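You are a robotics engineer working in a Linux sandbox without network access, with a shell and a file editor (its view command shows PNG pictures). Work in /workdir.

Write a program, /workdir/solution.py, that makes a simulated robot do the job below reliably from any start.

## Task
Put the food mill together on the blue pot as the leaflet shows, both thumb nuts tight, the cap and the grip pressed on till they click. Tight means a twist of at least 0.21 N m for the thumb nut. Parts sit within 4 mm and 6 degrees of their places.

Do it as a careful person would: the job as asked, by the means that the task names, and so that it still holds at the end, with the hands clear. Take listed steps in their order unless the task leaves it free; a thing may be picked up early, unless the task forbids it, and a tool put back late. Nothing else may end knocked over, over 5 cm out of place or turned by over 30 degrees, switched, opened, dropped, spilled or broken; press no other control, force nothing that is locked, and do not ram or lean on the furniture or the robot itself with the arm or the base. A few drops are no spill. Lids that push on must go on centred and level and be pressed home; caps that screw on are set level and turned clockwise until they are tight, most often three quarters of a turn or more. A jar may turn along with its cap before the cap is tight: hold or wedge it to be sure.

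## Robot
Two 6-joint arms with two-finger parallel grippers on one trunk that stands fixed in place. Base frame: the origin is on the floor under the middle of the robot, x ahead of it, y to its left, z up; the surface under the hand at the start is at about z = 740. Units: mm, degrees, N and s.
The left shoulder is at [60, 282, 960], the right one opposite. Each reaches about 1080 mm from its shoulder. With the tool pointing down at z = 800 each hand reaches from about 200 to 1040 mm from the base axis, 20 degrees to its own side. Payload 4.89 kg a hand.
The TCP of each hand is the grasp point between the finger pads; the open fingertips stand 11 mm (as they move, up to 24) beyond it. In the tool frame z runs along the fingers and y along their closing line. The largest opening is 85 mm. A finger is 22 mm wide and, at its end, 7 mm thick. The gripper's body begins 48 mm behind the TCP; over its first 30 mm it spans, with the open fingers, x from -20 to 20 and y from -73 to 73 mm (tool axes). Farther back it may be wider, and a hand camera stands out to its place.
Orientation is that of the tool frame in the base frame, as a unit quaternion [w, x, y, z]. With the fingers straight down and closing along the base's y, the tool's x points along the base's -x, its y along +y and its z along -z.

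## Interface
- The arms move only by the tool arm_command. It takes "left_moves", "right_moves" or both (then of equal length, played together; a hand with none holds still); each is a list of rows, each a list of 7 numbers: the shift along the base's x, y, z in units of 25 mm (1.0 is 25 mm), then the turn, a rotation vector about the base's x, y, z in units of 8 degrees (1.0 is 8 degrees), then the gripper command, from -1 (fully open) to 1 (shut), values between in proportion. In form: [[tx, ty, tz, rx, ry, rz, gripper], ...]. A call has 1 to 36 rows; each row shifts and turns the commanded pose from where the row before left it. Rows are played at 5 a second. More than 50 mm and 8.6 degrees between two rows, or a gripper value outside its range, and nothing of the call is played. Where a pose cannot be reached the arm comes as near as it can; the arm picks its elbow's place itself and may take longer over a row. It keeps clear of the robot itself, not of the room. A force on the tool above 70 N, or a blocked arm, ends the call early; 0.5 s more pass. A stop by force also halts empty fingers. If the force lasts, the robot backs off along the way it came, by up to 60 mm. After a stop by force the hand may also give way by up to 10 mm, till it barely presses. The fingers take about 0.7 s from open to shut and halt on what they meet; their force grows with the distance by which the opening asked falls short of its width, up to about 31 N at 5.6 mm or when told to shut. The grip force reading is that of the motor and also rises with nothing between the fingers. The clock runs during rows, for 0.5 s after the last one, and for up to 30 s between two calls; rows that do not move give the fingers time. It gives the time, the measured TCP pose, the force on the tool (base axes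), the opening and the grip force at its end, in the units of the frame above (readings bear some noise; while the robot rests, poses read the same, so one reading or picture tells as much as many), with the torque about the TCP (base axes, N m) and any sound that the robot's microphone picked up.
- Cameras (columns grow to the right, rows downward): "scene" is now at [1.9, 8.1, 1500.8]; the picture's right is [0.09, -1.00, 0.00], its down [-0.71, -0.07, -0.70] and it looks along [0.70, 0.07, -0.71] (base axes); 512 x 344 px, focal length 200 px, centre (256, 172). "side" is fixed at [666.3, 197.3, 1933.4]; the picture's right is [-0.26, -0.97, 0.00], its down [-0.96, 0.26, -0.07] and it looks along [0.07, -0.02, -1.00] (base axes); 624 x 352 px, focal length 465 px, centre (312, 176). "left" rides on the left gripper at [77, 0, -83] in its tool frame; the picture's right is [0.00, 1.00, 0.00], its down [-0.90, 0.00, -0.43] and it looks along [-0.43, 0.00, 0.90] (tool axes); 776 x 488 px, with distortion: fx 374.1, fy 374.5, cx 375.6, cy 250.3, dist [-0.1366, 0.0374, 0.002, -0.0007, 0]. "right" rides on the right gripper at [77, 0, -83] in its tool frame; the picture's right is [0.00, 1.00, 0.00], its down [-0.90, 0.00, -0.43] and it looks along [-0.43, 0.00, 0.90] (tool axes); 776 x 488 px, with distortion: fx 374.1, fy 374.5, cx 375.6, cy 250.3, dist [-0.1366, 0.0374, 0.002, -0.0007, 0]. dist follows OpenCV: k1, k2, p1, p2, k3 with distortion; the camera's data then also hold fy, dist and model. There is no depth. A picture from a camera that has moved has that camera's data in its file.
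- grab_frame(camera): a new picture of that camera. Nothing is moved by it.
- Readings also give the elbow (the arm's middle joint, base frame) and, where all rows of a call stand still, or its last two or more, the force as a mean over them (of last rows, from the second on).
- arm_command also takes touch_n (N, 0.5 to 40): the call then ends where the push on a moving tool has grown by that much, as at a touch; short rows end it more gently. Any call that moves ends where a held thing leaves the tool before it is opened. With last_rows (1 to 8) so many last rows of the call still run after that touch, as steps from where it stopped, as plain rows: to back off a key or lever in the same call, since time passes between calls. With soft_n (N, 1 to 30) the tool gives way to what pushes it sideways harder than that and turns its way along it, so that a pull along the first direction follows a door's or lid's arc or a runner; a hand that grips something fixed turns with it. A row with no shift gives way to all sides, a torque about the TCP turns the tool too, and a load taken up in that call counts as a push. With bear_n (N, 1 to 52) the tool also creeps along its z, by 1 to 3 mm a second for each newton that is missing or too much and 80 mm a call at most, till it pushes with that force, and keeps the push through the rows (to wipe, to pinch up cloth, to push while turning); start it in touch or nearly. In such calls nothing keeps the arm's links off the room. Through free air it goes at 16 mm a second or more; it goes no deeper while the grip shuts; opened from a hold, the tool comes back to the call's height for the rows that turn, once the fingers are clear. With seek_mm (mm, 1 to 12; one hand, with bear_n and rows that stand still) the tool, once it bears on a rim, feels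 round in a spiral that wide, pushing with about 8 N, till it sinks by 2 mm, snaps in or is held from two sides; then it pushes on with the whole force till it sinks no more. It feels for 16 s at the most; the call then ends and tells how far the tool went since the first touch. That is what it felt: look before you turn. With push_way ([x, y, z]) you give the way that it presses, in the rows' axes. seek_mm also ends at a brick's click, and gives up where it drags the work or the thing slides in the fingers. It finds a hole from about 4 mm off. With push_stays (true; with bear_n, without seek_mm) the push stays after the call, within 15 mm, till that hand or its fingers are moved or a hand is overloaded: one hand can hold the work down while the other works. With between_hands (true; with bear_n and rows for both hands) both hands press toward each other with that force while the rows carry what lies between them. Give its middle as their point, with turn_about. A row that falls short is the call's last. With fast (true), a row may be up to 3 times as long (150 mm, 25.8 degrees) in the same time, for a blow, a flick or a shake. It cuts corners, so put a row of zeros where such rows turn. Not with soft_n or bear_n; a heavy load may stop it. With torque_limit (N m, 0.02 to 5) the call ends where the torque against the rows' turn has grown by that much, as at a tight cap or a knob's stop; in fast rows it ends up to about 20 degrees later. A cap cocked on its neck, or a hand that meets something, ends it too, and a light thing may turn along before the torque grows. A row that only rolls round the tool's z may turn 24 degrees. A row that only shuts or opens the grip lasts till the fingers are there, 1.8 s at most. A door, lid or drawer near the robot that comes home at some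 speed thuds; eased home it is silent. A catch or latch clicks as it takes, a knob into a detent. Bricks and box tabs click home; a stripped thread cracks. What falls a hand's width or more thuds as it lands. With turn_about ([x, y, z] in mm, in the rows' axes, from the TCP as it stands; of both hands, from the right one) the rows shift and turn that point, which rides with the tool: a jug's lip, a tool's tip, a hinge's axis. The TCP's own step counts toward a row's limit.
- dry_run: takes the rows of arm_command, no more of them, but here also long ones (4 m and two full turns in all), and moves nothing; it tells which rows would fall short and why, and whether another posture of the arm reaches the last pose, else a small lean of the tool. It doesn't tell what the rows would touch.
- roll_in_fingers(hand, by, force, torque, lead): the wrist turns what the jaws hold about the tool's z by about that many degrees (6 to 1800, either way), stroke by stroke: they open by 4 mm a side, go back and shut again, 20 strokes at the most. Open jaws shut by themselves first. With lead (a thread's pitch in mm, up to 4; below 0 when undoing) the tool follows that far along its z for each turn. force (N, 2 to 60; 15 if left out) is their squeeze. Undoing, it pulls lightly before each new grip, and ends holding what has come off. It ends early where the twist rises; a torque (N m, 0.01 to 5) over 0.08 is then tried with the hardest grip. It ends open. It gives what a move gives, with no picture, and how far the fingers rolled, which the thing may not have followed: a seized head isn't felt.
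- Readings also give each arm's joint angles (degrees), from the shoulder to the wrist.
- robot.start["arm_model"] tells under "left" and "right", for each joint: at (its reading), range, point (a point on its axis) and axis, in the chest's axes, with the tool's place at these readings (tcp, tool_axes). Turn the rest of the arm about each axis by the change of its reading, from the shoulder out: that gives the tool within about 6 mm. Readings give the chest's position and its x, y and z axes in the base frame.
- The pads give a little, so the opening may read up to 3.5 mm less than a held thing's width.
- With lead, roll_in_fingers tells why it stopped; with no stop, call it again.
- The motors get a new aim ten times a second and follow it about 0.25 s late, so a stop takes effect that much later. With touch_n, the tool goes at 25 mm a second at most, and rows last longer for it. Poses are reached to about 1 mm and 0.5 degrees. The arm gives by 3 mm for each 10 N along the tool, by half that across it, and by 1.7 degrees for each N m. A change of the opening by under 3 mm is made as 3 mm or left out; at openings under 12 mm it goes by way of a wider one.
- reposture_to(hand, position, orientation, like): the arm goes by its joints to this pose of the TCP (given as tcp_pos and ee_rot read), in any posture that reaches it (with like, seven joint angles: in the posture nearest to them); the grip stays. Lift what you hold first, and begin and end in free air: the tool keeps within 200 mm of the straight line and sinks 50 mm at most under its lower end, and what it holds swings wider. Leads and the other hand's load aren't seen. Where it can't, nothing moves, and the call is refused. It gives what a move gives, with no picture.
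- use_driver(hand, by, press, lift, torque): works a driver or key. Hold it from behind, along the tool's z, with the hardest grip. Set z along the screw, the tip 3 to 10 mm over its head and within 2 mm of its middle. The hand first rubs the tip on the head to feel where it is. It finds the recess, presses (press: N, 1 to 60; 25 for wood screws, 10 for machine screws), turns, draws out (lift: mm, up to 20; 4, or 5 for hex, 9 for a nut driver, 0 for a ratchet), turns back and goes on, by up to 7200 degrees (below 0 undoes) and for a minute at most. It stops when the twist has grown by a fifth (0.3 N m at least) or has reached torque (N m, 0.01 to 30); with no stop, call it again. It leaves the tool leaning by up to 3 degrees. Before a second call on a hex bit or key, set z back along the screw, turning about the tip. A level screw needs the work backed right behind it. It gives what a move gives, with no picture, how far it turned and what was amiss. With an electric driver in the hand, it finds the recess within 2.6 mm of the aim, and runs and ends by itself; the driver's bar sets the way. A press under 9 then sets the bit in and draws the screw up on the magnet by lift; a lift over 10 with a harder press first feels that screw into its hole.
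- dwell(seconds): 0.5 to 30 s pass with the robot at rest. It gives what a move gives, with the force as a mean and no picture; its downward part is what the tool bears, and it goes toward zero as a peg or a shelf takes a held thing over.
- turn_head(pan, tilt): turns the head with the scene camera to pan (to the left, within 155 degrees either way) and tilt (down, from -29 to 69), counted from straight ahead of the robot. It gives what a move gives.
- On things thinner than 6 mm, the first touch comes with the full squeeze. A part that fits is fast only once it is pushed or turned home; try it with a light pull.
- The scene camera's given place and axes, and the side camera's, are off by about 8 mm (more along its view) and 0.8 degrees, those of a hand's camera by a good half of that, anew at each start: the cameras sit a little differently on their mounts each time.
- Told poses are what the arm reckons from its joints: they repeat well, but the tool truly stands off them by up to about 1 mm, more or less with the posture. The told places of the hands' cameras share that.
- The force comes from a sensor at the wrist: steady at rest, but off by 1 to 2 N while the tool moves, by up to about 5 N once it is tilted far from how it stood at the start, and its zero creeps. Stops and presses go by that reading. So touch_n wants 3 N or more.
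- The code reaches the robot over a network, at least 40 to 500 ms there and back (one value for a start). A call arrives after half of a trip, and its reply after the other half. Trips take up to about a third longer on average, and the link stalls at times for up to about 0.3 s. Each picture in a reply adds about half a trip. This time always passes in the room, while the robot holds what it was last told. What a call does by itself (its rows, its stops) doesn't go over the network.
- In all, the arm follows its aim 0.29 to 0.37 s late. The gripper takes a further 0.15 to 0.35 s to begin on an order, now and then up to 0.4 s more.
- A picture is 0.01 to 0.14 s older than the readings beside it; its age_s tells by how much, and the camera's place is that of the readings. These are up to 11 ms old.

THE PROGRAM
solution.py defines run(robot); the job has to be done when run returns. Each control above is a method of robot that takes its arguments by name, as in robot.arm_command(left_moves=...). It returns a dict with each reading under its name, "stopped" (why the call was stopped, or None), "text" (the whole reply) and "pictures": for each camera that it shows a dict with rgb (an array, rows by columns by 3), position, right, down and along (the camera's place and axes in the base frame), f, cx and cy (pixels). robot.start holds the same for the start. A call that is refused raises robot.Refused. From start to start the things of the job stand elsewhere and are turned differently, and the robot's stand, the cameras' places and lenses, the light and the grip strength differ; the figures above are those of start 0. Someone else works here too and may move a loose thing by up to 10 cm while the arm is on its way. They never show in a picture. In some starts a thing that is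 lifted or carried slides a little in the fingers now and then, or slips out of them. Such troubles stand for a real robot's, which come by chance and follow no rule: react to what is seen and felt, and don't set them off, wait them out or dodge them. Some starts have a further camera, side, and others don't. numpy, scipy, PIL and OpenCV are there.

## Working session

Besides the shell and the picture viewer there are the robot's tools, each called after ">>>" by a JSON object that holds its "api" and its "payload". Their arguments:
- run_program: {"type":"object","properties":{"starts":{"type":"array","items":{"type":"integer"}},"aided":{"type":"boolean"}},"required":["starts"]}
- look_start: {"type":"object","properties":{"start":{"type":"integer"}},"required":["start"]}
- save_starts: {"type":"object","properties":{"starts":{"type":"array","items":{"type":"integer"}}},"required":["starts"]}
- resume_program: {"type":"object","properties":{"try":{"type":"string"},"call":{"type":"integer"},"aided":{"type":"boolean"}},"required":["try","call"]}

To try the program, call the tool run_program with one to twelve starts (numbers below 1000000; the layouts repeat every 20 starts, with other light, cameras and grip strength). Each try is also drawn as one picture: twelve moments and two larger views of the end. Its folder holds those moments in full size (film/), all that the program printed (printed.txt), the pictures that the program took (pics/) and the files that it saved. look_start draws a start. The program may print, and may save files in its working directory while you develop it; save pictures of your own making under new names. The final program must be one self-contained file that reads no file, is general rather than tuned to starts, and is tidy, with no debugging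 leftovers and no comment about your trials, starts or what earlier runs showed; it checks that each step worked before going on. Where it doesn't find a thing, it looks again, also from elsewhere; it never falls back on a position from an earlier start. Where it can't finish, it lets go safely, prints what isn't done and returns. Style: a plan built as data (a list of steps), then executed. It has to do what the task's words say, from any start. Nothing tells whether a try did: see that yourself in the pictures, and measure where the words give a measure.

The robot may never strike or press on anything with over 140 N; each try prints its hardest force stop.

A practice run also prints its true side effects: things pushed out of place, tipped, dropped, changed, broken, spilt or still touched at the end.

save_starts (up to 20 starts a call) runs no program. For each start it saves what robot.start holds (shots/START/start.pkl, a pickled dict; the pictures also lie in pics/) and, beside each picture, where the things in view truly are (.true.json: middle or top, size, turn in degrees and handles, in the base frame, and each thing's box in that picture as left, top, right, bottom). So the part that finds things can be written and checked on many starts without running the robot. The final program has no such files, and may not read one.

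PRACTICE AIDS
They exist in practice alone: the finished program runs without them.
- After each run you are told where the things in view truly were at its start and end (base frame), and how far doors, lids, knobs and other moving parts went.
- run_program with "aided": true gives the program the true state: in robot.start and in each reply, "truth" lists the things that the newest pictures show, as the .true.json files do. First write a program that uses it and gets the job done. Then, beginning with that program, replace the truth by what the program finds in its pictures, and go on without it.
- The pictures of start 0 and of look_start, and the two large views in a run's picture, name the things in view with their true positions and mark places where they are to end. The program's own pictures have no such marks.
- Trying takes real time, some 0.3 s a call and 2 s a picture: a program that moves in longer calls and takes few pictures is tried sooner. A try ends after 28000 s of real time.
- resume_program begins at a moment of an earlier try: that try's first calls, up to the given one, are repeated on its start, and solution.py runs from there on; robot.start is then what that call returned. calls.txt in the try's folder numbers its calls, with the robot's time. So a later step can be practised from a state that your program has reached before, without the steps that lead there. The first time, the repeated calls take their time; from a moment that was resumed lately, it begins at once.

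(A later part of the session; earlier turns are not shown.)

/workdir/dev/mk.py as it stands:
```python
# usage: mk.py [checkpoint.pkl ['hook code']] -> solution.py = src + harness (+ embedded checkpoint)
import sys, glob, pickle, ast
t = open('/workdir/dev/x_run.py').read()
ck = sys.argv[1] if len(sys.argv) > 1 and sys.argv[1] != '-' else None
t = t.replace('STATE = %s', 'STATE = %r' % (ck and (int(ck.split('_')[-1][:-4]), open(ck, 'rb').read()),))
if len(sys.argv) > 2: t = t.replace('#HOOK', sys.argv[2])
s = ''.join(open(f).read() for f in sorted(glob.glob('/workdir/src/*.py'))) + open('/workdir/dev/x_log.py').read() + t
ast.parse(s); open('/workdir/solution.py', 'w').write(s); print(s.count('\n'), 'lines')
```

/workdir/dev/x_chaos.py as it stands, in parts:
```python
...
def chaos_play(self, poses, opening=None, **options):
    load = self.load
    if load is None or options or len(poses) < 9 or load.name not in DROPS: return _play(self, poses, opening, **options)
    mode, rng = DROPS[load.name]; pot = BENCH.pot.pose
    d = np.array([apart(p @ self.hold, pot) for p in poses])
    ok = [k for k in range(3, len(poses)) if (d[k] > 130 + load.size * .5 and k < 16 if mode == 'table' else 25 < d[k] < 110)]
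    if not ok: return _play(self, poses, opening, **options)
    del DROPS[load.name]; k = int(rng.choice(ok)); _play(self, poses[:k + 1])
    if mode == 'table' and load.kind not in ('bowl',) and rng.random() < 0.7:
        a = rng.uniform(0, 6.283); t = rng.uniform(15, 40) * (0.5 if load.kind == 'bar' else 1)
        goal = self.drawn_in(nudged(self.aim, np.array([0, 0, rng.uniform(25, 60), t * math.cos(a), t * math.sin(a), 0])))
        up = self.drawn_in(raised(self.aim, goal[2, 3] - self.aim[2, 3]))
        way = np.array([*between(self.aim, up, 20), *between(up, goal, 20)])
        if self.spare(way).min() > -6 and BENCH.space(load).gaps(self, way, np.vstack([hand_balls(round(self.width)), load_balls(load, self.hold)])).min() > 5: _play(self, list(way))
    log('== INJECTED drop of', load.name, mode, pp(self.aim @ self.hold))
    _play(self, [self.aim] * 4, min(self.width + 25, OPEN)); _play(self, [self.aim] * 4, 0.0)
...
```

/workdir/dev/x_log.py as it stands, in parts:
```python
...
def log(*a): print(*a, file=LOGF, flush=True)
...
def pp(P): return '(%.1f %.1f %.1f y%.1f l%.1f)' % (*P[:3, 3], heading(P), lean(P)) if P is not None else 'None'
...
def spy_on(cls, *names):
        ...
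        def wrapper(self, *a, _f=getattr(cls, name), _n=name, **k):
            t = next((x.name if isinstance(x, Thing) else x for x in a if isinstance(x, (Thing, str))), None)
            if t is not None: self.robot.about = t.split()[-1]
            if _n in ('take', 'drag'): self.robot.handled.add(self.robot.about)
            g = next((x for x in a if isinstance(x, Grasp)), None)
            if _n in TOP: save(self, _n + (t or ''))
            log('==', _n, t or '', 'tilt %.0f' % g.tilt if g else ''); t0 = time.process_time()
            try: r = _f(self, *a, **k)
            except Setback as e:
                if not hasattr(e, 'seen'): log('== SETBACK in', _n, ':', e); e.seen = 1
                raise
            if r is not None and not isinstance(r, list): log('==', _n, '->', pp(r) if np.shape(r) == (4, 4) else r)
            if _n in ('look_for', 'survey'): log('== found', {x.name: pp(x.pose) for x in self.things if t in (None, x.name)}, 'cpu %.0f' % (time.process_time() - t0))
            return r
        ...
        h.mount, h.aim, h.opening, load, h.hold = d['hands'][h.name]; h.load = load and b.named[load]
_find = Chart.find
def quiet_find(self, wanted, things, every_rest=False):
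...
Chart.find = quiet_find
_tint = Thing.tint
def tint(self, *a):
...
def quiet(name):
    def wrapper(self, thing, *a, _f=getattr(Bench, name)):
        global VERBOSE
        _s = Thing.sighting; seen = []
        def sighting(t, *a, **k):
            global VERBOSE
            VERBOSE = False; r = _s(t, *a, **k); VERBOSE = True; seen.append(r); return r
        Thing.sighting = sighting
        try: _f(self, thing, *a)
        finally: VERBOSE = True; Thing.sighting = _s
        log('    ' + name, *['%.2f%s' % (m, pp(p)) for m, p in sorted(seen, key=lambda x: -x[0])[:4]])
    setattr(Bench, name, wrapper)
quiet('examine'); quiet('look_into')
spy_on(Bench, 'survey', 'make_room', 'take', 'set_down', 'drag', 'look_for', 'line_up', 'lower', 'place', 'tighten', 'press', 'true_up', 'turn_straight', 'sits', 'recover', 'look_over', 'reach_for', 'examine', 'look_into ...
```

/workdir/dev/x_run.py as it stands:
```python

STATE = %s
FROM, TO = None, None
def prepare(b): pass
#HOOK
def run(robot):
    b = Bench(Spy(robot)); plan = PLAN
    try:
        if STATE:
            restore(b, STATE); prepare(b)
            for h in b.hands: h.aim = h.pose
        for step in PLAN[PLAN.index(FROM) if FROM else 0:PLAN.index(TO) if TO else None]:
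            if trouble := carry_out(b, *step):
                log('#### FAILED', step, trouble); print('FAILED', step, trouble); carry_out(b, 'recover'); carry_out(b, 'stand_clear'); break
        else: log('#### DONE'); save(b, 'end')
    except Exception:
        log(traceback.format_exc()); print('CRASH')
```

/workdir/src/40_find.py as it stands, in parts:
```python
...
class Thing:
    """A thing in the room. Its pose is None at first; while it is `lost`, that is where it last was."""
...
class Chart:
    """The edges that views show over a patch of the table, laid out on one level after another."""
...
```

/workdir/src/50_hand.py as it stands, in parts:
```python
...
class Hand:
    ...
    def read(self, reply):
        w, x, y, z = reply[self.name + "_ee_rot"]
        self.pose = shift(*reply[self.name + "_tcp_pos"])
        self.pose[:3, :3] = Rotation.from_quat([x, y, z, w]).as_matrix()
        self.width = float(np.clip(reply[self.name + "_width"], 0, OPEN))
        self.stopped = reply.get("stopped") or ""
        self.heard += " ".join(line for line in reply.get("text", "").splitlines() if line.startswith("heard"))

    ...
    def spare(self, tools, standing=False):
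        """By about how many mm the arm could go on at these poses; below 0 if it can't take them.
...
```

```bash
cd /workdir; sed -n 1,330p src/70_work.py
```

```text
# ----------------------------------------------------------------------------------------------
# The work at the table
# ----------------------------------------------------------------------------------------------

class Seat(NamedTuple):
    """Where a part belongs, and three heights above that place."""
    onto: str
    place: np.ndarray   # in the frame of the part that it goes onto
    rest: float         # where its weight alone leaves it
    entry: float        # where it first meets the mill
    clear: float        # from where the camera sees past it
    droop: float = 0.0  # by how many degrees its far end hangs until the cap holds it


SEATS = {
    "bowl": Seat("pot", shift(z=48.5), 0, 36, 55),
    "disc": Seat("bowl", shift(z=3.5), 0, 8, 90),
    "sweeper": Seat("disc", shift(z=2.8), 0, 20, 90),
    "spring": Seat("sweeper", shift(z=34.2), 0, 83, 97),
    "collar": Seat("sweeper", shift(z=62.2), 0, 55, 72),
    "bar": Seat("bowl", shift(z=80), 0, 44, 58),
    "first nut": Seat("bowl", shift(-110, 0, 90), 6.3, 11, 33),
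    "second nut": Seat("bowl", shift(110, 0, 90), 6.3, 11, 33),
    "crank": Seat("sweeper", shift(z=90.2), 0.6, 26, 43, droop=4.6),
    "grip": Seat("crank", shift(70, 0, 9.3), 2, 27, 46),
    "cap": Seat("sweeper", shift(z=106.6), 1.4, 11, 31),
}
SURVEY = (      # x, y, z and yaw of the left hand; the right hand takes the mirror image
    (570, 420, 1100, 0), (770, 480, 1100, 25), (770, 230, 1090, -25), (590, 170, 1100, 0))
SECOND_SURVEY = ((680, 560, 1040, 40), (800, 380, 1040, 70), (720, 150, 1040, -70), (540, 260, 1040, -30))
AREA = (440, -560), (1150, 900)
TWIST, PITCH = 0.32, 1.0    # to what torque the nuts are tightened, in N m, and their thread
PUSHES = (8, 15, 22, 30, 38, 45, 52)    # the forces with which a click is tried for, in N


class Bench:
    """The two hands, what they know of the things, and what they can do with them."""

    def __init__(self, robot):
        self.robot = robot
        self.left, self.right = self.hands = [Hand(robot, "left"), Hand(robot, "right")]
        self.named = {name: Thing(name) for name in ("leaflet", "pot", *SEATS)}
        self.things = list(self.named.values())
        self.pot, self.bowl = self.named["pot"], self.named["bowl"]
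        self.mill = [self.pot]      # what has been put together so far
        self.ready = False          # whether it stands within reach, with room around it
        self.table = None           # the sides of an area that is surely on the table

    @property
    def base(self):
        """The part by which the mill is known in pictures: the pot, until the bowl covers it."""
        return self.mill[:2][-1]

    def nearest(self, pose):
        return self.left if pose[1, 3] > 0 else self.right

    def inside(self, pose):
        """How far a pose is within the area that is surely on the table."""
        return -(self.table @ [*pose[:2, 3], 1]).max()

    def of_kind(self, *kinds):
        return [thing for thing in self.things if thing.kind in kinds]

    def loose(self):
        return [thing for thing in self.things[1:] if thing not in self.mill]

    def coming(self):
        """The part that goes on next."""
        return next((self.named[name] for name in SEATS if self.named[name] not in self.mill), None)

    def seat(self, part):
        return self.named[SEATS[part.name].onto].pose @ SEATS[part.name].place

    def settled(self, part):
        """Where a part lies when it has just been put on."""
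        return self.seat(part) @ shift(z=SEATS[part.name].rest) @ turn(y=SEATS[part.name].droop)

    def move_part(self, part, pose):
        """Notes a new pose of a part of the mill; what sits on it goes along."""
        for rider in self.mill[1:]:
            if SEATS[rider.name].onto == part.name:
                self.move_part(rider, pose @ inv(part.pose) @ rider.pose)
        part.pose = pose

    # Looking

    def tour(self, stations):
        """Pictures of the whole table from high above it."""
        views = []
        for hand in self.hands:
            for x, y, z, yaw in stations:
                self.travel(hand, tool_at(x, y * hand.side, z, yaw * hand.side), OPEN)
                views.append(hand.look())
        return views

    def circle(self, hand, pose, yaws, back=0.0, height=1000.0):
        """Pictures of a place from several sides."""
        views = []
        for yaw in yaws:
            station = np.array([tool_at(*pose[:2, 3], height, yaw) @ shift(back)])
            self.travel(hand, self.space().over(hand, station, hand_balls(OPEN), CLEARANCE)[0], OPEN)
            views.append(hand.look())
        return views

    def survey(self):
        """Finds all things, and how the cameras sit."""
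        views, leaflet = [], self.named["leaflet"]
        for stations in (SURVEY, SECOND_SURVEY):
            views += self.tour(stations)
            for hand in self.hands:
                seat_camera(hand, [view for view in views if view.hand is hand])
            for thing in self.things:
                thing.pose, thing.lost = None, True
            Chart(views, *AREA, 4.0).find(self.of_kind("pot", "bowl", "bar"), self.things)
            calibrate(self.hands, views, leaflet.others(self.things), (10, 6, 4, 2.5, 1.5))
            coarse = Chart(views, AREA[0], np.add(AREA[1], 250), 8.0)
            coarse.find_leaflet(leaflet)
            self.table = coarse.table_sides(25.0)
            for cell, size in ((3.0, 60), (2.0, 0)):
                wanted = [thing for thing in self.things[1:] if thing.lost and thing.span > size]
                Chart(views, *AREA, cell).find(wanted, self.things, every_rest=stations is SECOND_SURVEY)
            calibrate(self.hands, views, leaflet.others(self.things), (2.5, 1.5))
            if not (missing := [thing.name for thing in self.things if thing.lost]):
                return
        raise Setback("not found: " + ", ".join(missing))

    def searches(self, place):
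        """More and more pictures, each time with the area that they cover: around a place at first."""
        views = self.circle(self.nearest(place), place, (-60, 0, 60))
        yield views, (place[:2, 3] - 240, place[:2, 3] + 240)
        for stations in (SURVEY, SECOND_SURVEY):
            views = views + self.tour(stations)
            yield views, AREA

    def find_mill(self):
        base, before = self.base, self.base.pose
        base.rests = [shift(z=before[2, 3])]
        for views, area in self.searches(before):
            Chart(views, *area, 2.0).find([base], [self.named["leaflet"], *self.loose()])
            if not base.lost:
                change, base.pose = base.pose @ inv(before), before
                return self.move_part(self.pot, change @ self.pot.pose)
        raise Setback(f"the {base.name} is nowhere to be seen")

    def puzzles(self, views):
        """The views, less what the things that are not lost account for."""
        return [view.without([thing for thing in self.things[1:] if not thing.lost]) for view in views]

    def recheck(self, place, views):
        """Sees whether the loose parts around a place still lie where they did."""
        for part in self.loose():
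            if not part.lost and apart(part.pose, place) < 90 + part.size:
                part.lost = part.sighting(part.pose, views, self.things)[0] < SURE

    def clues(self, part):
        """Poses at which a lost part may lie, the likelier first, and how far off each may be."""
        last, tried = part.pose, []
        for stage, (views, area) in enumerate(self.searches(last)):
            if stage == 0:
                self.recheck(last, views)
            chart = Chart(self.puzzles(views), *area, 2.0)
            for merit, pose, _ in chart.sightings([part], self.things, True, by_colour=0.3)[:3]:
                if merit > 0.2 and self.inside(pose) > -45 and all(apart(pose, other) > 20 for other in tried):
                    tried.append(pose)
                    yield pose, 20
            if stage == 0 and part.size > 50:
                yield last, 60
            for vessel in (self.pot, self.bowl) if stage == 1 else ():
                if vessel is not part and (vessel is self.base or vessel not in self.mill):
                    yield shift(*(vessel.pose[:3, 3] - apply(last, part.middle))) @ last, 100

    def examine(self, part, guess, reach):
        """Looks from close by for a part that rests on the table or else on other things.
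        Returns the merit of the best match, and the pose."""
        middle = apply(guess, part.middle)
        yaws, back = ((-110, -37, 37, 110), 15) if reach > 80 else ((-75, 0, 75), 60)
        views = self.puzzles(self.circle(self.nearest(guess), shift(*middle), yaws, back, 890 + part.size))
        return part.make_out(guess, reach, views, self.things)

    def look_for(self, part):
        """Finds a lost part: in its seat, on the table, or in the pot or the bowl."""
        last = part.pose
        part.searches += 1
        if part is self.coming() and apart(last, self.seat(part)) < 60:
            self.admit(part, self.puzzles(self.inspect()))
        if part.lost:
            part.pose = last
            matches = (self.examine(part, *clue) for clue in self.clues(part))
            pose = next((pose for merit, pose in matches if merit > 0.4), None)
            if pose is None:
                raise Setback(f"the {part.name} is nowhere to be seen")
            part.pose, part.lost = pose, False
            part.false_alarms += apart(last, pose) < 8

    def confirm(self, thing, view):
        """Refines the place of a thing from a close view."""
        merit, pose = thing.sighting(thing.pose, [view], self.things)
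        if merit < UNMOVED.get(thing.kind, 0.4) * 0.75 ** thing.false_alarms or apart(pose, thing.pose) > 12:
            thing.lost = True
            raise Setback(f"the {thing.name} is not where it was")
        self.move_part(thing, pose)

    def look_at_load(self, hand, view):
        """Measures how the load sits in the fingers: as it was taken, unless it clearly has slid."""
        load, pose = hand.load, view.tool @ hand.hold
        if load.kind in RIMS:
            about, slacks = shift(*view.tool[:3, 3]), [(1, 1, 1, 1.5, 1.5, 3), (3, 3, 3, 4, 4, 6)]
        else:
            about, slacks = view.tool, [(0.5, 0.3, 0.7, 0.3, 0.5, 0.3), (1.5, 0.3, 3, 0.5, 3, 1), (4, 0.3, 5, 0.5, 8, 1)]
        fits = [fit(load.solids, pose, [view], slack, about=about) for slack in slacks]
        pose, support = fits[np.argmax([support - 0.08 * k for k, (_, support) in enumerate(fits)])]
        if support < 0.45:
            raise Setback(f"the {load.name} has shifted in the fingers")
        hand.hold = inv(view.tool) @ pose

    def follow(self, part, views, slack, screens=()):
        """Refits a part of the mill."""
        screens = [*part.screens(self.things, part.pose), *screens]
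        pose, support = fit(part.solids, part.pose, views, slack, screens)
        if support < SURE:
            self.base.lost, self.ready = True, False
            raise Setback(f"the {part.name} is not where it was")
        self.move_part(part, pose)

    def inspect(self, yaws=(-55, 55), back=70):
        """Two views of the mill, in which the bowl is found anew."""
        views = self.circle(self.left, self.pot.pose, yaws, back)
        if self.bowl in self.mill:
            self.follow(self.bowl, views, (3, 3, 0.5, 0, 0, 3))
        return views

    def sits(self, part, views, due):
        """Does a part lie at the pose that is due? Wherever it is seen near it, that is noted."""
        slack = (1.5, 1.5, 3, 1.5, 1.5, 3 * (part.kind in SYMMETRY))
        merit, pose = part.sighting(due, views, self.things, slack)
        miss, part.lost = offset(due, pose), merit < 0.45
        right = not part.lost and miss[2] < 3.2 and (np.abs(miss) < (4.5, 4.5, 5.5, 4, 4, 6)).all()
        self.move_part(part, nudged(due, miss * (1, 1, 0, 0, 0, 1)) if right else pose)
        return right

    def admit(self, part, views):
        """Counts a part to the mill if it sits in its place, fast or not yet, and only then."""
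        self.mill = [other for other in self.mill if other is not part]
        if self.sits(part, views, self.settled(part)) or self.sits(part, views, self.seat(part)):
            self.mill.append(part)

    # Moving

    def space(self, *without):
        return Space([(thing, thing.pose) for thing in self.things
                      if thing not in without and thing.pose is not None])

    def travel(self, hand, goal, opening=None, clearance=CLEARANCE):
        """Takes a hand through free air, once the other one is out of its way."""
        for other in self.hands:
            if other is not hand and apart(other.aim, other.home) > 20:
                self.go(other, other.home)
        hand.opening = hand.opening if opening is None else opening
        self.go(hand, goal, clearance)

    def go(self, hand, goal, clearance=CLEARANCE):
        path = self.space(hand.load).way(hand, goal, clearance)
        if path is None:
            raise Setback("no clear way")
        hand.play(path)

    def holds(self, thing, change):
        """The left hand's grasps on a part of the mill that serve before and after a change of its
        pose, the best first."""
        space = self.space(thing) if thing.kind in RIMS else self.space(thing, *self.of_kind("bowl", "bar", "crank"))
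        grasps = grasps_of(thing, pinches=[SQUARE] if thing.kind == "sweeper" else None)
        rated = [(min(merit, space.comfort(hand, change @ thing.pose @ grasp.tool, grasp)), grasp)
                 for merit, hand, grasp in space.takes(thing.pose, grasps, [self.left])]
        return [grasp for merit, grasp in sorted(rated, key=lambda pair: -pair[0]) if merit > 0]

    def best_grasp(self, thing, change=np.eye(4)):
        for grasp in self.holds(thing, change):
            return grasp
        raise Setback(f"no hold on the {thing.name}")

    def reach_for(self, thing, hand, grasp):
        """Brings the open fingers around a thing."""
        tool = thing.pose @ grasp.tool
        hand.snags.append(tool)
        self.travel(hand, hand.drawn_in(tool @ HOVER), grasp.opening)
        self.confirm(thing, hand.look())
        tool = thing.pose @ grasp.tool
        hand.move(hand.drawn_in(tool @ shift(z=-55)))
        hand.aim = hand.pose
        if hand.move(tool, pace=5, touch_n=6):
            raise Setback(f"the fingers met something at the {thing.name}")
        hand.snags.pop()

    def close_on(self, thing, hand, grasp):
        self.reach_for(thing, hand, grasp)
        hand.set_fingers(0.0)
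        if abs(hand.width - grasp.width + 1) > 4 or hand.width < 1.0:
            hand.snags.append(hand.aim)
            thing.lost = thing not in self.mill
            raise Setback(f"the fingers missed the {thing.name}")

    def take(self, thing, hand, grasp):
        self.close_on(thing, hand, grasp)
        hand.load, hand.hold = thing, inv(grasp.tool)
        if thing.berth is None or thing.on_table():
            thing.berth = thing.pose
        thing.pose = thing.berth

    def back_off(self, hand):
        hand.move(hand.drawn_in(hand.aim @ HOVER), pace=15)

    def let_go(self, hand):
        hand.load = None
        hand.set_fingers(min(round(hand.width) + 18.0, OPEN))
        self.back_off(hand)

    def set_down(self, hand, goal, clearance=CLEARANCE):
        """Lowers the load onto the table at a pose, and lets go of it."""
        tool = goal @ inv(hand.hold)
        self.travel(hand, hand.drawn_in(raised(tool, clearance)), clearance=clearance)
        hand.feel_to(raised(tool, -5), near=12)
        hand.load.pose = goal
        self.let_go(hand)

    def ferry(self, thing, carry):
        self.take(thing, carry.hand, carry.grasp)
        self.set_down(carry.hand, carry.goal)
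```

```bash
cd /workdir; sed -n 331,600p src/70_work.py; cat src/80_run.py
```

```text
    def rescue(self, thing, carry):
        """Gets a thing out of an awkward place and leaves it to settle on the table."""
        hand = carry.hand
        self.take(thing, hand, carry.grasp)
        thing.pose = thing.berth = carry.goal
        if hand.move(hand.drawn_in(hand.aim @ HOVER), pace=5, touch_n=12):
            hand.snags.append(hand.aim)
            hand.load, thing.lost, thing.pose = None, True, hand.pose @ hand.hold
            raise Setback(f"the {thing.name} is caught")
        self.set_down(hand, carry.goal)
        thing.lost = True
        self.look_for(thing)

    def drag(self, thing, change, ease=0.0):
        """Slides the mill by one of its parts. A pull upward by `ease` mm takes weight off it."""
        hand, grasp = self.left, self.best_grasp(thing, change)
        end = change @ thing.pose @ grasp.tool
        self.close_on(thing, hand, grasp)
        start = hand.aim = hand.pose
        path = between(raised(start, ease), raised(end, ease), 4.0, inv(grasp.tool))
        hand.play([raised(start, ease), *path, path[-1], end])
        self.let_go(hand)

    def recover(self):
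        """Empties the hands and takes them up. A load goes back to where it came from."""
        for hand in self.hands:
            if hand.load is not None:
                hand.load.lost = True
                self.set_down(hand, hand.load.pose, clearance=55.0)
            elif hand.opening == 0 and hand.width > 1:
                self.let_go(hand)
            elif hand.pose[2, 3] < 990:
                self.back_off(hand)

    # Getting ready

    def planned(self, change):
        """Where the parts of the mill will be after a change of the pot's pose."""
        poses = {part.name: change @ part.pose for part in self.mill}
        for name, seat in SEATS.items():
            poses.setdefault(name, poses[seat.onto] @ seat.place)
        return poses

    def router(self, part, change=np.eye(4)):
        poses = self.planned(change)
        standing = [(other, other.pose) for other in part.others(self.things)]
        coming = [(other, poses[other.name]) for other in (self.pot, self.bowl) if other is not part]
        seats = [poses[part.name] @ turn(z=yaw) for yaw in range(0, 360, SYMMETRY.get(part.kind, 30))]
        return Router(part, self.hands, Space(standing), Space(standing + coming), self.table, seats,
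                      SEATS[part.name].clear)

    def within_reach(self):
        """The least change of the pot's pose after which the left hand reaches every seat."""
        fixed = self.space(*self.mill, *[part for part in self.loose() if part.kind not in ("bowl", "sweeper")])
        holds = {name: shift(z=seat.clear) @ grasps_of(self.named[name])[0].tool
                 for name, seat in SEATS.items() if name != "bowl"}
        steps = itertools.product(range(-150, 151, 10), range(-150, 151, 10), range(-20, 21, 10))
        for x, y, yaw in sorted(steps, key=lambda step: math.hypot(step[0], step[1], 1.2 * step[2])):
            change = nudged(self.pot.pose, np.array([x, y, 0, 0, 0, yaw])) @ inv(self.pot.pose)
            poses = self.planned(change)
            spare = STRETCH - self.left.stretch([poses[name] @ tool for name, tool in holds.items()]).max()
            if spare > (10 if x or y or yaw else 4):
                mill = np.vstack([apply(poses[thing.name], thing.cloud) for thing in (self.pot, self.bowl)])
                if fixed.tree.query(mill)[0].min() > 10:
                    return change
        raise Setback("no place for the pot within reach")

    def put_aside(self, part, change=np.eye(4)):
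        """Takes a part to a free spot; if it is hemmed in, its nearest neighbour instead."""
        around = Space([(part, part.pose)])
        near = {other: around.room(apply(other.pose, other.cloud)) for other in self.loose() if other is not part}
        for thing in [part, *sorted((other for other in near if near[other] < 50), key=near.get)]:
            if thing.lost:
                self.look_for(thing)
            router = self.router(thing, change)
            if route := router.shortest(least_stops=1):
                return self.ferry(thing, route[0])
            if carry := router.rescue():
                return self.rescue(thing, carry)
        self.draw_back(part)
        raise Setback(f"the {part.name} is hemmed in")

    def draw_back(self, part):
        """Slides the mill away from a part on the table that lies too close to it to be taken."""
        mill = np.vstack([apply(thing.pose, thing.cloud[::3]) for thing in self.mill[:2]])
        around, others = Space([(part, part.pose)]), self.space(*self.mill).tree
        if around.room(mill) > 60 or part.foot(part.pose) > TABLE + 10:
            return
        least = min(8, others.query(mill)[0].min() - 2)
        for step in sorted(np.mgrid[-200:201:20, -200:201:20, 0:1].reshape(3, -1).T, key=np.linalg.norm):
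            if (around.room(mill + step) > 70 and self.inside(shift(*step) @ self.pot.pose) > 90
                    and all(others.query(mill + way)[0].min() > least for way in spaced(0 * step, step, 10))
                    and self.holds(self.base, shift(*step))):
                return self.slide_mill(shift(*step))

    def slide_mill(self, change):
        self.ready = False
        self.drag(self.base, change)
        self.move_part(self.pot, change @ self.pot.pose)
        self.base.lost = True

    def make_room(self):
        """Takes parts aside that the mill would cover or shut in, and draws the pot within reach."""
        for _ in range(3):
            if self.base.lost:
                self.find_mill()
            if self.base is self.pot and self.pot.pose[0, 1] < 0:       # its y points away from the robot
                self.pot.pose = self.pot.pose @ turn(z=180)
            change = self.within_reach()
            site = self.planned(change)
            mill = Space([(self.pot, pose) for pose in between(site["pot"], self.pot.pose, 15.0)]
                         + [(self.pot, site["pot"]), (self.bowl, site["bowl"])])
            for part, _ in itertools.product(self.loose(), range(2)):
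                if part.lost:
                    self.look_for(part)
                room = mill.room(apply(part.pose, part.cloud)) if part not in (self.bowl, *self.mill) else 100
                if room < 15 or room < 60 and not self.router(part, change).straight(part.pose):
                    self.put_aside(part, change)
            if np.allclose(change, np.eye(4)):
                self.ready = True
                return
            self.slide_mill(change)
        raise Setback("the pot does not come within reach")

    # Putting together

    def bring(self, part):
        """Fetches a part, over stops on the table if need be, to above its seat."""
        for _ in range(6):
            route = self.router(part).shortest()
            if route is None:
                self.put_aside(part)
            elif len(route) > 1:
                self.ferry(part, route[0])
            else:
                hand, grasp, seat = route[0]
                self.take(part, hand, grasp)
                self.travel(hand, seat @ shift(z=SEATS[part.name].clear) @ grasp.tool)
                same = inv(seat) @ self.seat(part)      # a turn that leaves the part as it is
                hand.hold = hand.hold @ same
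                part.pose = part.berth = part.berth @ same
                return
        raise Setback(f"no way to bring the {part.name} to its place")

    def line_up(self, part):
        """Looks at the load and at the mill. Returns the pose of the tool with the load seated."""
        hand, guide = self.left, self.named[SEATS[part.name].onto]
        view = hand.look()
        self.look_at_load(hand, view)
        held = [(part.solids, view.tool @ hand.hold)]
        self.follow(self.base, [view], (3, 3, 0.5, 0, 0, 1.5), held)
        if guide is not self.base:
            self.follow(guide, [view], (0.7, 0.7, 0, 0.3, 0.3, 2 * (guide.kind in SYMMETRY)), held)
        return self.seat(part) @ inv(hand.hold)

    def lower(self, part):
        """Lowers the load till it rests; where it lands on a rim, it feels for the hole."""
        hand, seat, tool = self.left, SEATS[part.name], self.line_up(part)
        axis, well_on = self.seat(part)[:3, 2], seat.rest + min((seat.entry - seat.rest) / 2, 7)
        hand.move(shift(*axis * (seat.entry + 6)) @ tool, pace=5, touch_n=8)
        hand.aim, goal = hand.pose, shift(*axis * (seat.rest - 3)) @ tool
        for _ in range(3):
            hand.move(goal, pace=2, touch_n=5)
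            if offset(tool, hand.aim)[:3] @ axis < well_on:
                return
            hand.play([hand.aim] * 2, bear_n=8, seek_mm=4)
            goal = shift(*axis * min(offset(hand.aim, goal)[:3] @ axis, -1)) @ hand.aim
        raise Setback(f"the {part.name} does not go on")

    def place(self, name):
        """Puts a part on, unless it is in its place already, and sees that it sits there."""
        part = self.named[name]
        if not self.ready:
            self.make_room()
        if part.lost:
            self.mill = [other for other in self.mill if other is not part]
            self.look_for(part)
        for other in self.loose():
            if other.lost:
                self.look_for(other)
        if part not in self.mill:
            self.bring(part)
            self.left.heard = ""
            self.lower(part)
            part.pose, part.lost = self.settled(part), True
            self.let_go(self.left)
            self.admit(part, self.inspect())
        if part not in self.mill:
            raise Setback(f"the {name} does not sit right")

    def tighten(self, name):
        nut, hand = self.named[name], self.left
        self.place(name)
        self.reach_for(nut, hand, self.best_grasp(nut))
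        for _ in range(5):
            hand.read(self.robot.roll_in_fingers(hand=hand.name, by=1800, torque=TWIST, lead=PITCH))
            hand.aim, hand.opening = hand.pose, hand.width
            if hand.stopped:
                break
        tight = "twist" in hand.stopped
        self.back_off(hand)
        views = self.inspect()
        if not (tight and self.sits(nut, views, self.seat(nut))):
            self.admit(nut, views)
            raise Setback(f"the {name} does not get tight")

    def press(self, name):
        """Pushes on a part with the shut fingers, harder and harder, until it clicks."""
        part, hand = self.named[name], self.left
        self.place(name)
        top = apply(part.pose, [0, 0, part.cloud[:, 2].max()])
        tool = raised(tool_at(*top), tip_reach(0.0))
        self.travel(hand, raised(tool, 20), 0.0)
        hand.aim = hand.pose
        hand.feel_to(raised(tool, -6), near=12)
        for force in PUSHES:
            hand.play([hand.aim] * 6, bear_n=force)
            if clicked := "snap" in hand.heard or "click" in hand.heard:
                break
        self.back_off(hand)
        if not clicked:
            self.admit(part, self.inspect())
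            raise Setback(f"the {name} does not click")

    def true_up(self):
        """Centres the bowl on the pot, its lugs over the handles, by the bar that is fast on it."""
        for limit in (1.2, 1.5, 2, 3):
            views = self.inspect((-90, 90), back=120)
            guess = shift(*offset(self.pot.pose, self.bowl.pose)[:2]) @ self.pot.pose
            screens = self.pot.screens(self.things, guess)
            self.pot.pose = fit(self.pot.solids, guess, views, (2, 2, 0, 0, 0, 3), screens)[0]
            x, y, *_, yaw = offset(self.bowl.pose, self.seat(self.bowl))
            if max(math.hypot(x, y), abs(yaw)) < limit:
                return
            goal = nudged(self.bowl.pose, np.array([x, y, 0, 0, 0, yaw]))
            self.drag(self.named["bar"], goal @ inv(self.bowl.pose), ease=2.0)
            self.move_part(self.bowl, goal)
        raise Setback("the bowl does not stay centred on the pot")

    def turn_straight(self, name):
        """Turns the sweeper by its square, so that the crank will lie along the bar."""
        part = self.named[name]
        for _ in range(3):
            self.follow(part, self.inspect(), (0.7, 0.7, 0, 0.3, 0.3, 4))
            yaw = offset(part.pose, self.seat(part))[5]
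            if abs(yaw) < 2.5:
                return
            goal = part.pose @ turn(z=yaw)
            self.drag(part, goal @ inv(part.pose))
            self.move_part(part, goal)

    def look_over(self):
        """A last look at the parts on top."""
        views = self.inspect()
        for part in self.of_kind("nut", "crank", "grip", "cap"):
            if not self.sits(part, views, self.seat(part)):
                raise Setback(f"the {part.name} does not sit right")

    def stand_clear(self):
        for hand in self.hands:
            self.go(hand, hand.home)


# ----------------------------------------------------------------------------------------------
# The plan
# ----------------------------------------------------------------------------------------------

PLAN = [
    ("survey",),
    ("make_room",),
    ("place", "bowl"),
    ("place", "disc"),
    ("place", "sweeper"),
    ("place", "spring"),
    ("place", "collar"),
    ("place", "bar"),
    ("place", "first nut"),
    ("tighten", "first nut"),
    ("place", "second nut"),
    ("tighten", "second nut"),
    ("true_up",),
    ("turn_straight", "sweeper"),
    ("place", "crank"),
    ("place", "grip"),
    ("press", "grip"),      # before the cap, which this push would lever off again
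    ("place", "cap"),
    ("press", "cap"),
    ("look_over",),
    ("stand_clear",),
]
TRIES = 10


def carry_out(bench, action, *parts):
    """Tries a step until it works. Returns None, or what went wrong the last time."""
    trouble = None
    for _ in range(TRIES):
        try:
            if trouble:
                bench.recover()
            return getattr(bench, action)(*parts)
        except (Setback, bench.robot.Refused) as setback:
            trouble = str(setback)
    return trouble


def run(robot):
    bench = Bench(robot)
    for number, step in enumerate(PLAN):
        if trouble := carry_out(bench, *step):
            carry_out(bench, "recover")
            carry_out(bench, "stand_clear")
            print(f"Stopped, as {trouble}. Not done:", "; ".join(map(" ".join, PLAN[number:-1])))
            return
    print("The food mill is put together.")
```

```bash
cd /workdir; python3 - <<'E'
p='dev/x_log.py'; s=open(p).read()
a=s.index('_find = Chart.find'); b=s.index('_tint = Thing.tint')
s=s[:a]+'''_sightings = Chart.sightings
def quiet_sightings(self, wanted, *a, **k):
    global VERBOSE
    VERBOSE = False
    try: r = _sightings(self, wanted, *a, **k)
    finally: VERBOSE = True
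    if len(wanted) == 1: log('    sightings', *['%.2f%s' % (m, pp(p)) for m, p, t in r[:3]])
    return r
Chart.sightings = quiet_sightings
'''+s[b:]
s=s.replace('''        try: _f(self, thing, *a)
''','''        try: out = _f(self, thing, *a)
''').replace('''        log('    ' + name, *['%.2f%s' % (m, pp(p)) for m, p in sorted(seen, key=lambda x: -x[0])[:4]])
''','''        log('    ' + name, '%.2f%s of' % (out[0], pp(out[1])), *['%.2f%s' % (m, pp(p)) for m, p in sorted(seen, key=lambda x: -x[0])[:4]])
        return out
''')
s=s.replace("quiet('examine'); quiet('look_into')","quiet('examine')").replace("'examine', 'look_into', 'rescue'","'examine', 'draw_back', 'slide_mill', 'rescue'")
s=s.replace("if r is not None and not isinstance(r, list):","if r is not None and not isinstance(r, (list, tuple)):")
open(p,'w').write(s)
p='dev/x_chaos.py'; s=open(p).read()
s=s.replace("rng.random() < 0.7","rng.random() < 0.5").replace("t = rng.uniform(15, 40)","t = rng.uniform(10, 30)").replace("rng.uniform(25, 60)","rng.uniform(10, 40)").replace("self.spare(way).min() > -6","self.spare(way, standing=True).min() > -6")
open(p,'w').write(s)
E
cat dev/ev.sh dev/sec.sh dev/epi.py dev/simplan.py dev/bk.py dev/rl.py dev/ed.py
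```

```text
#!/bin/bash
# events of a batch: dev/ev.sh 016
for f in runs/$1_*/log.txt; do echo -n "$(basename $(dirname $f)): "; grep -E "^== (take|set_down|drag|lower|tighten|press|true_up|turn_straight|look_over|look_for [a-z ]+ $|SETBACK|INJECTED|rescue|look_into)|^####|MOVED|Traceback|seek_mm|limit|REFUSED" $f | sed -E 's/first nut/n1/g; s/second nut/n2/g; s/== take ([a-z12]{2,3})[a-z]* tilt 0/\1/; s/== take ([a-z12]{2,3})[a-z]* tilt ([0-9]+)/\1\2/; s/== set_down.*/v/; s/== INJECTED drop of ([a-z0-9]+) ([a-z]+).*/<\2>/; s/== rescue.*/RESC/; s/== look_into.*/INTO/; s/== lower.*/L/; s/== drag.*/drag/; s/== tighten.*/T/; s/== press.*/P/; s/== true_up.*/U/; s/== turn_straight.*/S/; s/== look_over.*/O/; s/== look_for.*/?/; s/== SETBACK in [a-z_]+ : (the )?(.*)/[\2]/; s/ +MOVED ([a-z]+).*/(M \1)/; s/.*seek_mm.*/seek/; s/.*limit.*/FORCE/; s/slipped out of the fingers/SLIP/; s/is not where it was/GONE/' | tr '\n' ' ' | cut -c1-${2:-600}; echo; done
#!/bin/bash
# dev/sec.sh run pattern before count [cols] [nth]
f=$(ls -d runs/$1*)/log.txt; n=$(grep -n "$2" $f | sed -n "${6:-1}p" | cut -d: -f1); tail -n +$((n-$3)) $f | head -$4 | sed -E 's/ T [-0-9. ]+ w/ w/; s/  +/ /g; s/\[ /[/g' | cut -c1-${5:-150}
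# offline test of the search code on logged episodes: python3 dev/epi.py 018 [start ...]
exec(open('/workdir/dev/bk.py').read())
import time
SH={'blue enamel pot': 'pot', 'food mill bowl': 'bowl', 'sieve disc': 'disc', 'spiral sweeper': 'sweeper', 'coil spring': 'spring', 'white collar': 'collar','cross bar': 'bar', 'red crank': 'crank', 'thumb nut': 'nut', 'wooden grip': 'grip', 'red cap': 'cap'}
def episodes(R):
    L=open(R.d+'/log.txt').read().split('\n'); n=0; out=[]
    for l in L:
        if m:=re.match(r'(\d+) ',l): n=int(m[1])
        if m:=re.match(r'== look_for ([a-z ]+?) $',l): out.append(dict(name=m[1],n=n,circle=[],examine=[],into=[])); cur='circle'
        elif l.startswith('== examine') and '->' not in l: cur='examine'; out[-1]['examine'].append([])
        elif l.startswith('== look_into'): cur='into'
        elif l.startswith(('== found','== SETBACK','    look_into','    examine')): cur=None
        elif out and (m:=re.match(r'(\d+) look',l)) and cur: (out[-1][cur][-1] if cur=='examine' else out[-1][cur]).append(int(m[1]))
    return out
def truth_of(R,n,t,pose):
    c=apply(pose,t.middle); T=[x for k in sorted(R.truth) if n-12<=k<=n+8 for x in R.truth[k] if SH.get(x['name'])==t.kind]
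    if not T: return 'unseen'
    x=min(T,key=lambda x:np.linalg.norm(c-x['centre'])); return 'err %.0f true t%d y%d'%(np.linalg.norm(c-x['centre']),x['tilt'],x['yaw'])
def setup(R,e):
    b=bench_at(R.d+'/ck_look_for%s_%d.pkl'%(e['name'].replace(' ',''),e['n'])); t=b.named[e['name']]; t.lost=True; return b,t
if __name__=='__main__':
  for d in sorted(glob.glob('/workdir/runs/%s_*'%sys.argv[1])):
    if len(sys.argv)>2 and d.split('start')[1] not in sys.argv[2:]: continue
    R=Run(d); seen={}
    for e in episodes(R):
        seen[e['name']]=seen.get(e['name'],0)+1
        if seen[e['name']]>2 or e['name']=='pot': continue
        b,t=setup(R,e); last=t.pose; t0=time.time()
        views=[R.view(k) for k in e['circle'][:3]]; b.recheck(last,views); pv=b.puzzles(views)
        S=Chart(pv,last[:2,3]-240,last[:2,3]+240,2.0).sightings([t],b.things,True,0.3)[:3]
        print(d[-4:],e['n'],t.name,'lost:',[x.name for x in b.things if x.lost and x is not t],'|',*['%.2f l%.0f %s;'%(m,lean(p),truth_of(R,e['circle'][0],t,p)) for m,p,_ in S],flush=True)
        if S:
            v=b.puzzles([R.view(k) for k in e['examine'][0]]) if e['examine'] else pv
            m,p=t.make_out(S[0][1],20,v,b.things); print('     ','close' if e['examine'] else 'far  ','%.2f'%m,pp(p),truth_of(R,e['circle'][0],t,p),'%ds'%(time.time()-t0),flush=True)
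        if e['into']:
            ves=min(t.others([b.pot,b.bowl]),key=lambda pot:apart(pot.pose,last)); g=shift(*(ves.pose[:3,3]-apply(last,t.middle)))@last
            m,p=t.make_out(g,100,b.puzzles([R.view(k) for k in e['into']]),b.things); print('      into  %.2f'%m,pp(p),truth_of(R,e['into'][0],t,p),'%ds'%(time.time()-t0),flush=True)
# offline planning test on the 20 layouts, with truth
exec(open('/workdir/dev/ld.py').read())
import time,os
class FakeRobot:
    def __init__(s,k): s.start=pickle.load(open(f'/workdir/shots/{k}/start.pkl','rb'))
def layout(k):
    T={}
    for f in glob.glob(f'/workdir/shots/{k}/pics/*.true.json'):
        for t in json.load(open(f))['things']:
            n=NAMES.get(t['name'])
            if n is None: continue
            P=true_pose(t)
            if n=='nut': n='first nut' if 'first nut' not in T or apart(T['first nut'],P)<5 else 'second nut'
            if n=='pot' and heading(P)>0: P=P@turn(z=180)
            T[n]=P
    for f in RECS+RECS7:
        if int(f.split('start')[1].split('/')[0])%20==k: T['leaflet']=pickle.load(open(f.replace('rec.pkl','det.pkl'),'rb'))[1]['leaflet']
    return T
def bench(k,seed=0):
    b=Bench(FakeRobot(k)); T=layout(k); rng=np.random.default_rng(seed+k)
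    for n,t in b.named.items(): t.pose=T[n]; t.lost=False
    g=b.named['grip']; c=apply(g.pose,[0,0,23]); g.pose=shift(*c[:2])@turn(z=rng.uniform(0,360))@shift(-23)@g.rests[0]
    b.table=pickle.load(open('/workdir/dev/tables.pkl','rb'))[k]
    for h in b.hands: h.aim=h.home
    return b
def settle(b,t):
    t.lost=False
    if len(t.rests)>1:
        r=max(t.rests,key=lambda rest:rest[2,:3]@t.pose[2,:3]); P=turn(z=heading(t.pose@inv(r)))@r
        t.pose=shift(*(apply(t.pose,t.middle)-apply(P,t.middle))[:2])@P
def fake(b,out):
    """Replaces the robot by bookkeeping."""
    def play(self,poses,opening=None,**o):
        self.opening=self.opening if opening is None else opening
        path=[self.aim,*poses]
        for p,q in zip(path,path[1:]):
            d=offset(p,q); assert np.linalg.norm(d[:3])<50 and np.linalg.norm(d[3:])<8.6,d
        if self.spare(np.array(poses)).min()<-7: out.append('REACH%.0f'%self.spare(np.array(poses)).min())
        (last,middle,first),_=self.wrist(np.array(poses)); bend=np.degrees(np.arccos(np.abs((unit(first-middle)*np.array(poses)[:,:3,2]).sum(1))))
        if bend.min()<42: out.append('B%.0f'%bend.min())
        self.aim=self.pose=poses[-1]; self.width=self.opening or self.w
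    Hand.play=play; Hand.look=lambda s:None
    Bench.confirm=lambda *a:None; Bench.look_for=settle; Bench.find_mill=lambda s:setattr(s.base,'lost',False); Bench.look_at_load=lambda *a:None
    def take(self,thing,hand,grasp):
        hand.w=grasp.width; out.append(thing.name[:3]+':'+hand.name[0].upper()+('%.0f'%grasp.tilt if grasp.tilt>1 else '')); TAKE(self,thing,hand,grasp)
    Bench.close_on=take
TAKE=Bench.close_on
if __name__=='__main__':
  for k in eval(sys.argv[1]):
    b=bench(k,int(sys.argv[2]) if len(sys.argv)>2 else 0); out=[f'{k}:']; fake(b,out); t0=time.time(); p0=b.named['pot'].pose
    try: b.make_room()
    except Setback as e: out.append('FAIL '+str(e))
    d=offset(p0,b.named['pot'].pose); out.append('[%.0f %.0f %.0f]'%(d[0],d[1],d[5]))
    for name in SEATS:
        t=b.named[name]; t1=time.time()
        if len(sys.argv)>3 and len(t.rests)>1:
            r=t.rests[min(int(sys.argv[3]),len(t.rests)-1)]; c=apply(t.pose,t.middle); P=turn(z=np.random.default_rng(k).uniform(0,360))@r; t.pose=shift(*(c-apply(P,t.middle))[:2])@P
        try:
            b.bring(t); b.left.move(b.seat(t)@inv(b.left.hold)); t.pose=b.seat(t); b.let_go(b.left)
        except Setback as e:
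            if os.environ.get('TB'): import traceback; traceback.print_exc(); pickle.dump(dict(poses={t.name:t.pose for t in b.things},mill=[t.name for t in b.mill],table=b.table,hands={h.name:(h.mount,h.aim,h.opening,h.load and h.load.name,h.hold) for h in b.hands}),open('/tmp/fail.pkl','wb'))
            out.append('FAIL:'+name+('' if 'no way to bring' in str(e) else ' '+str(e))); t.pose=b.planned(b.pot.pose)[name]
            for h in b.hands: h.load=None; h.aim=h.home
        b.mill.append(t)
        try: b.circle(b.left,b.pot.pose,(-55,55),70)
        except Setback as e: out.append('INSP '+str(e))
        try:
            if t.kind=='nut': b.reach_for(t,b.left,b.best_grasp(t)); b.back_off(b.left)
            if name=='second nut': b.drag(b.named['bar'],shift(2,2),2.0)
            if name=='crank': t.pose=b.settled(t)
        except Setback as e: out.append('X '+str(e))
        if time.time()-t1>8: out.append('(%ds)'%(time.time()-t1))
    print(' '.join(out),'%ds'%(time.time()-t0),flush=True)
# an offline Bench from a checkpoint: b = bench_at(ck)
exec(open('/workdir/dev/rl.py').read())
class NoRobot:
    start = {h + k: v for h in ('left', 'right') for k, v in (('_ee_rot', [0, 0, 1, 0]), ('_tcp_pos', [500, 0, 1100]), ('_width', 85))}
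    class Refused(Exception): pass
def bench_at(f):
    b = Bench(NoRobot()); d = pickle.load(open(f, 'rb')) if isinstance(f, str) else f
    for t in b.things: t.pose = d['poses'][t.name]; t.lost = t.name in d.get('lost', [])
    b.ready = True; b.mill = [b.named[n] for n in d['mill']]; b.table = d['table']
    for h in b.hands:
        h.mount, h.aim, h.opening, load, h.hold = d['hands'][h.name]; h.load = load and b.named[load]; h.pose = h.aim
    return b
def pp(P): return '(%.1f %.1f %.1f y%.1f l%.1f)' % (*P[:3, 3], heading(P), lean(P)) if P is not None else 'None'
np.set_printoptions(precision=1, suppress=True, linewidth=200)
# load the looks of a run: R = Run('runs/015_start1005'); R.view(call); R.state(call)
exec(open('/workdir/dev/ld.py').read())
import re
class Run:
    def __init__(s, d):
        s.d = d if d.startswith('/') else '/workdir/' + d
        pics = [f for f in sorted(glob.glob(s.d + '/pics/*.png'), key=lambda f: int(os.path.basename(f).split('_')[0])) if not os.path.basename(f).startswith('000')]
        s.cks = sorted(glob.glob(s.d + '/ck_*.pkl'), key=lambda f: int(f.split('_')[-1][:-4]))
        ck = pickle.load(open(s.cks[-1], 'rb')); s.H = {h: FH(h, ck['hands'][h][0]) for h in ('left', 'right')}
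        w = {'l': 85.2, 'r': 85.2}; s.looks = {}; s.tag = {}; tag = ''
        for l in open(s.d + '/log.txt'):
            if l.startswith('== ') and '->' not in l: tag = l[3:].strip()
            if m := re.match(r'\d+ t\d+ \S* ([lr]) .* w ([0-9.]+)', l): w[m[1]] = float(m[2])
            if m := re.match(r'(\d+) look (\w)', l): s.looks[int(m[1])] = (pics[len(s.looks)], w[m[2]]); s.tag[int(m[1])] = tag
        s.truth = {}
        if os.path.exists(s.d + '/truth.pkl'):
            f = open(s.d + '/truth.pkl', 'rb')
            try:
                while True: n, t = pickle.load(f); s.truth[n] = t
            except EOFError: pass
    def view(s, n):
        f, w = s.looks[n]; return View(dv.load(f), s.H[f.split('_')[-1][:-4]], min(w, 85.2))
    def state(s, n):
        return pickle.load(open(next(f for f in s.cks + s.cks[-1:] if int(f.split('_')[-1][:-4]) >= n or f is s.cks[-1]), 'rb'))
def save_im(ims, name='/workdir/pics/m.png', cols=2):
    h = max(i.shape[0] for i in ims); w = max(i.shape[1] for i in ims); W = np.zeros((h * ((len(ims) + cols - 1) // cols), w * cols, 3), np.uint8)
    for k, i in enumerate(ims): W[k // cols * h:k // cols * h + i.shape[0], k % cols * w:k % cols * w + i.shape[1]] = i
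    cv2.imwrite(name, W[..., ::-1])
def sub(f, a, b):
    f = '/workdir/src/' + f; s = open(f).read(); assert s.count(a) == 1, (f, a, s.count(a)); open(f, 'w').write(s.replace(a, b))
def cut(f, a, b, new):
    """replaces from the start of a up to (not including) b"""
    f = '/workdir/src/' + f; s = open(f).read(); assert s.count(a) == 1, (f, a, s.count(a)); i = s.index(a); j = s.index(b, i + 1) if b else len(s)
    open(f, 'w').write(s[:i] + new + s[j:])
W = '70_work.py'
```

```bash
cd /workdir; export OMP_NUM_THREADS=1 OPENBLAS_NUM_THREADS=1; (timeout 560 python3 dev/simplan.py 'range(0,10)' 1 > /tmp/sp1.txt 2>&1 &); timeout 560 python3 dev/simplan.py 'range(10,20)' 1 > /tmp/sp2.txt 2>&1; sleep 5; cat /tmp/sp1.txt /tmp/sp2.txt
```

```text
0: fir:L [0 0 0] bow:L dis:L swe:R swe:L spr:L col:L bar:L fir:L sec:L bar:L cra:L gri:L45 gri:L cap:L 21s
1: [0 0 0] bow:L dis:R dis:L swe:R swe:L spr:L col:L bar:L fir:L sec:L bar:L cra:L gri:R45 gri:L cap:L 19s
2: col:L [0 0 0] bow:L dis:L15 dis:L swe:R swe:L spr:L col:L bar:L fir:L sec:L bar:L cra:L gri:R45 gri:L cap:L 22s
3: sec:L cra:L [0 0 0] bow:L dis:R dis:L swe:R swe:L spr:L col:L bar:L fir:L sec:L bar:L cra:L gri:R45 gri:L cap:L 24s
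4: dis:R15 spr:L fir:L pot:L [-10 0 -10] bow:L dis:L swe:R swe:L spr:L col:L bar:L fir:L sec:L bar:L cra:L gri:R49 gri:L cap:L 23s
5: [0 0 0] bow:L dis:L swe:R swe:L spr:L col:L bar:L fir:L sec:L bar:L cra:L gri:L45 gri:L cap:L 14s
6: spr:R fir:R pot:L [-20 10 -10] bow:L dis:R dis:L swe:R swe:L spr:L col:L bar:R bar:L fir:L sec:L bar:L cra:L gri:R45 gri:L cap:L 22s
7: spr:L fir:L [0 0 0] bow:L dis:L swe:R35 swe:L spr:L col:L bar:L fir:L sec:L bar:L cra:L gri:L15 gri:R69 gri:L cap:L 25s
8: dis:R45 col:L fir:L gri:R59 pot:L [-30 20 -20] bow:L dis:L swe:R35 swe:L spr:L col:L bar:L fir:L sec:L bar:L cra:L gri:L cap:R cap:L 27s
10: spr:L [0 0 0] bow:L dis:L swe:R swe:L spr:L col:L bar:L fir:L sec:L bar:L cra:L gri:L45 gri:L cap:L 20s
11: spr:L col:L [0 0 0] bow:L dis:L15 dis:L swe:R35 swe:L spr:L col:L bar:L fir:L sec:L bar:L cra:L gri:L69 gri:L cap:L 25s
12: dis:R15 fir:L [0 0 0] bow:L dis:L swe:R swe:L spr:L col:L bar:L fir:L sec:L bar:L cra:L gri:L49 gri:L cap:L 22s
13: [0 0 0] bow:L dis:L swe:R swe:L spr:L col:L bar:L fir:L sec:L bar:L cra:L gri:L45 gri:L cap:L 19s
14: [0 0 0] bow:L dis:L swe:R swe:L spr:L col:L bar:L fir:L sec:L bar:L cra:L gri:L45 gri:L cap:L35 cap:L 25s
15: fir:R [0 0 0] bow:L dis:L15 dis:L swe:R swe:L spr:L col:L bar:R bar:L fir:L sec:L bar:L cra:L gri:L45 gri:L cap:L 20s
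16: [0 0 0] bow:L dis:R dis:L swe:R swe:L spr:L col:L bar:L fir:L sec:L bar:L cra:L gri:R45 gri:L cap:L 17s
17: dis:L25 fir:R gri:L49 cap:L pot:L [-30 10 -10] bow:L dis:L swe:R swe:L spr:L col:L bar:R bar:L fir:L sec:L bar:L cra:L gri:L cap:L 28s
18: dis:L35 spr:L pot:L [-40 10 -20] bow:L dis:L swe:R35 swe:L spr:L col:L bar:R15 bar:L fir:L sec:L bar:L cra:R cra:L gri:L45 gri:L cap:L 20s
19: fir:L gri:L45 [0 0 0] bow:L dis:L swe:R swe:L spr:L col:L bar:L fir:L sec:L bar:L cra:L gri:L cap:L 25s
```

```bash
cd /workdir; export OMP_NUM_THREADS=1 OPENBLAS_NUM_THREADS=1; cat /tmp/sp1.txt | tail -2; pgrep -af simplan; timeout 300 python3 dev/simplan.py '[9]' 1; python3 dev/mk.py -
```

```text
8: dis:R45 col:L fir:L gri:R59 pot:L [-30 20 -20] bow:L dis:L swe:R35 swe:L spr:L col:L bar:L fir:L sec:L bar:L cra:L gri:L cap:R cap:L 27s
9: col:L fir:L cap:L [0 0 0] bow:L dis:L swe:R swe:L spr:L col:L bar:L fir:L sec:L bar:L cra:L gri:R25 gri:R69 gri:L (9s) cap:L 31s
9: col:L fir:L cap:L [0 0 0] bow:L dis:L swe:R swe:L spr:L col:L bar:L fir:L sec:L bar:L cra:L gri:R25 gri:R69 gri:L (8s) cap:L 27s
2110 lines
```

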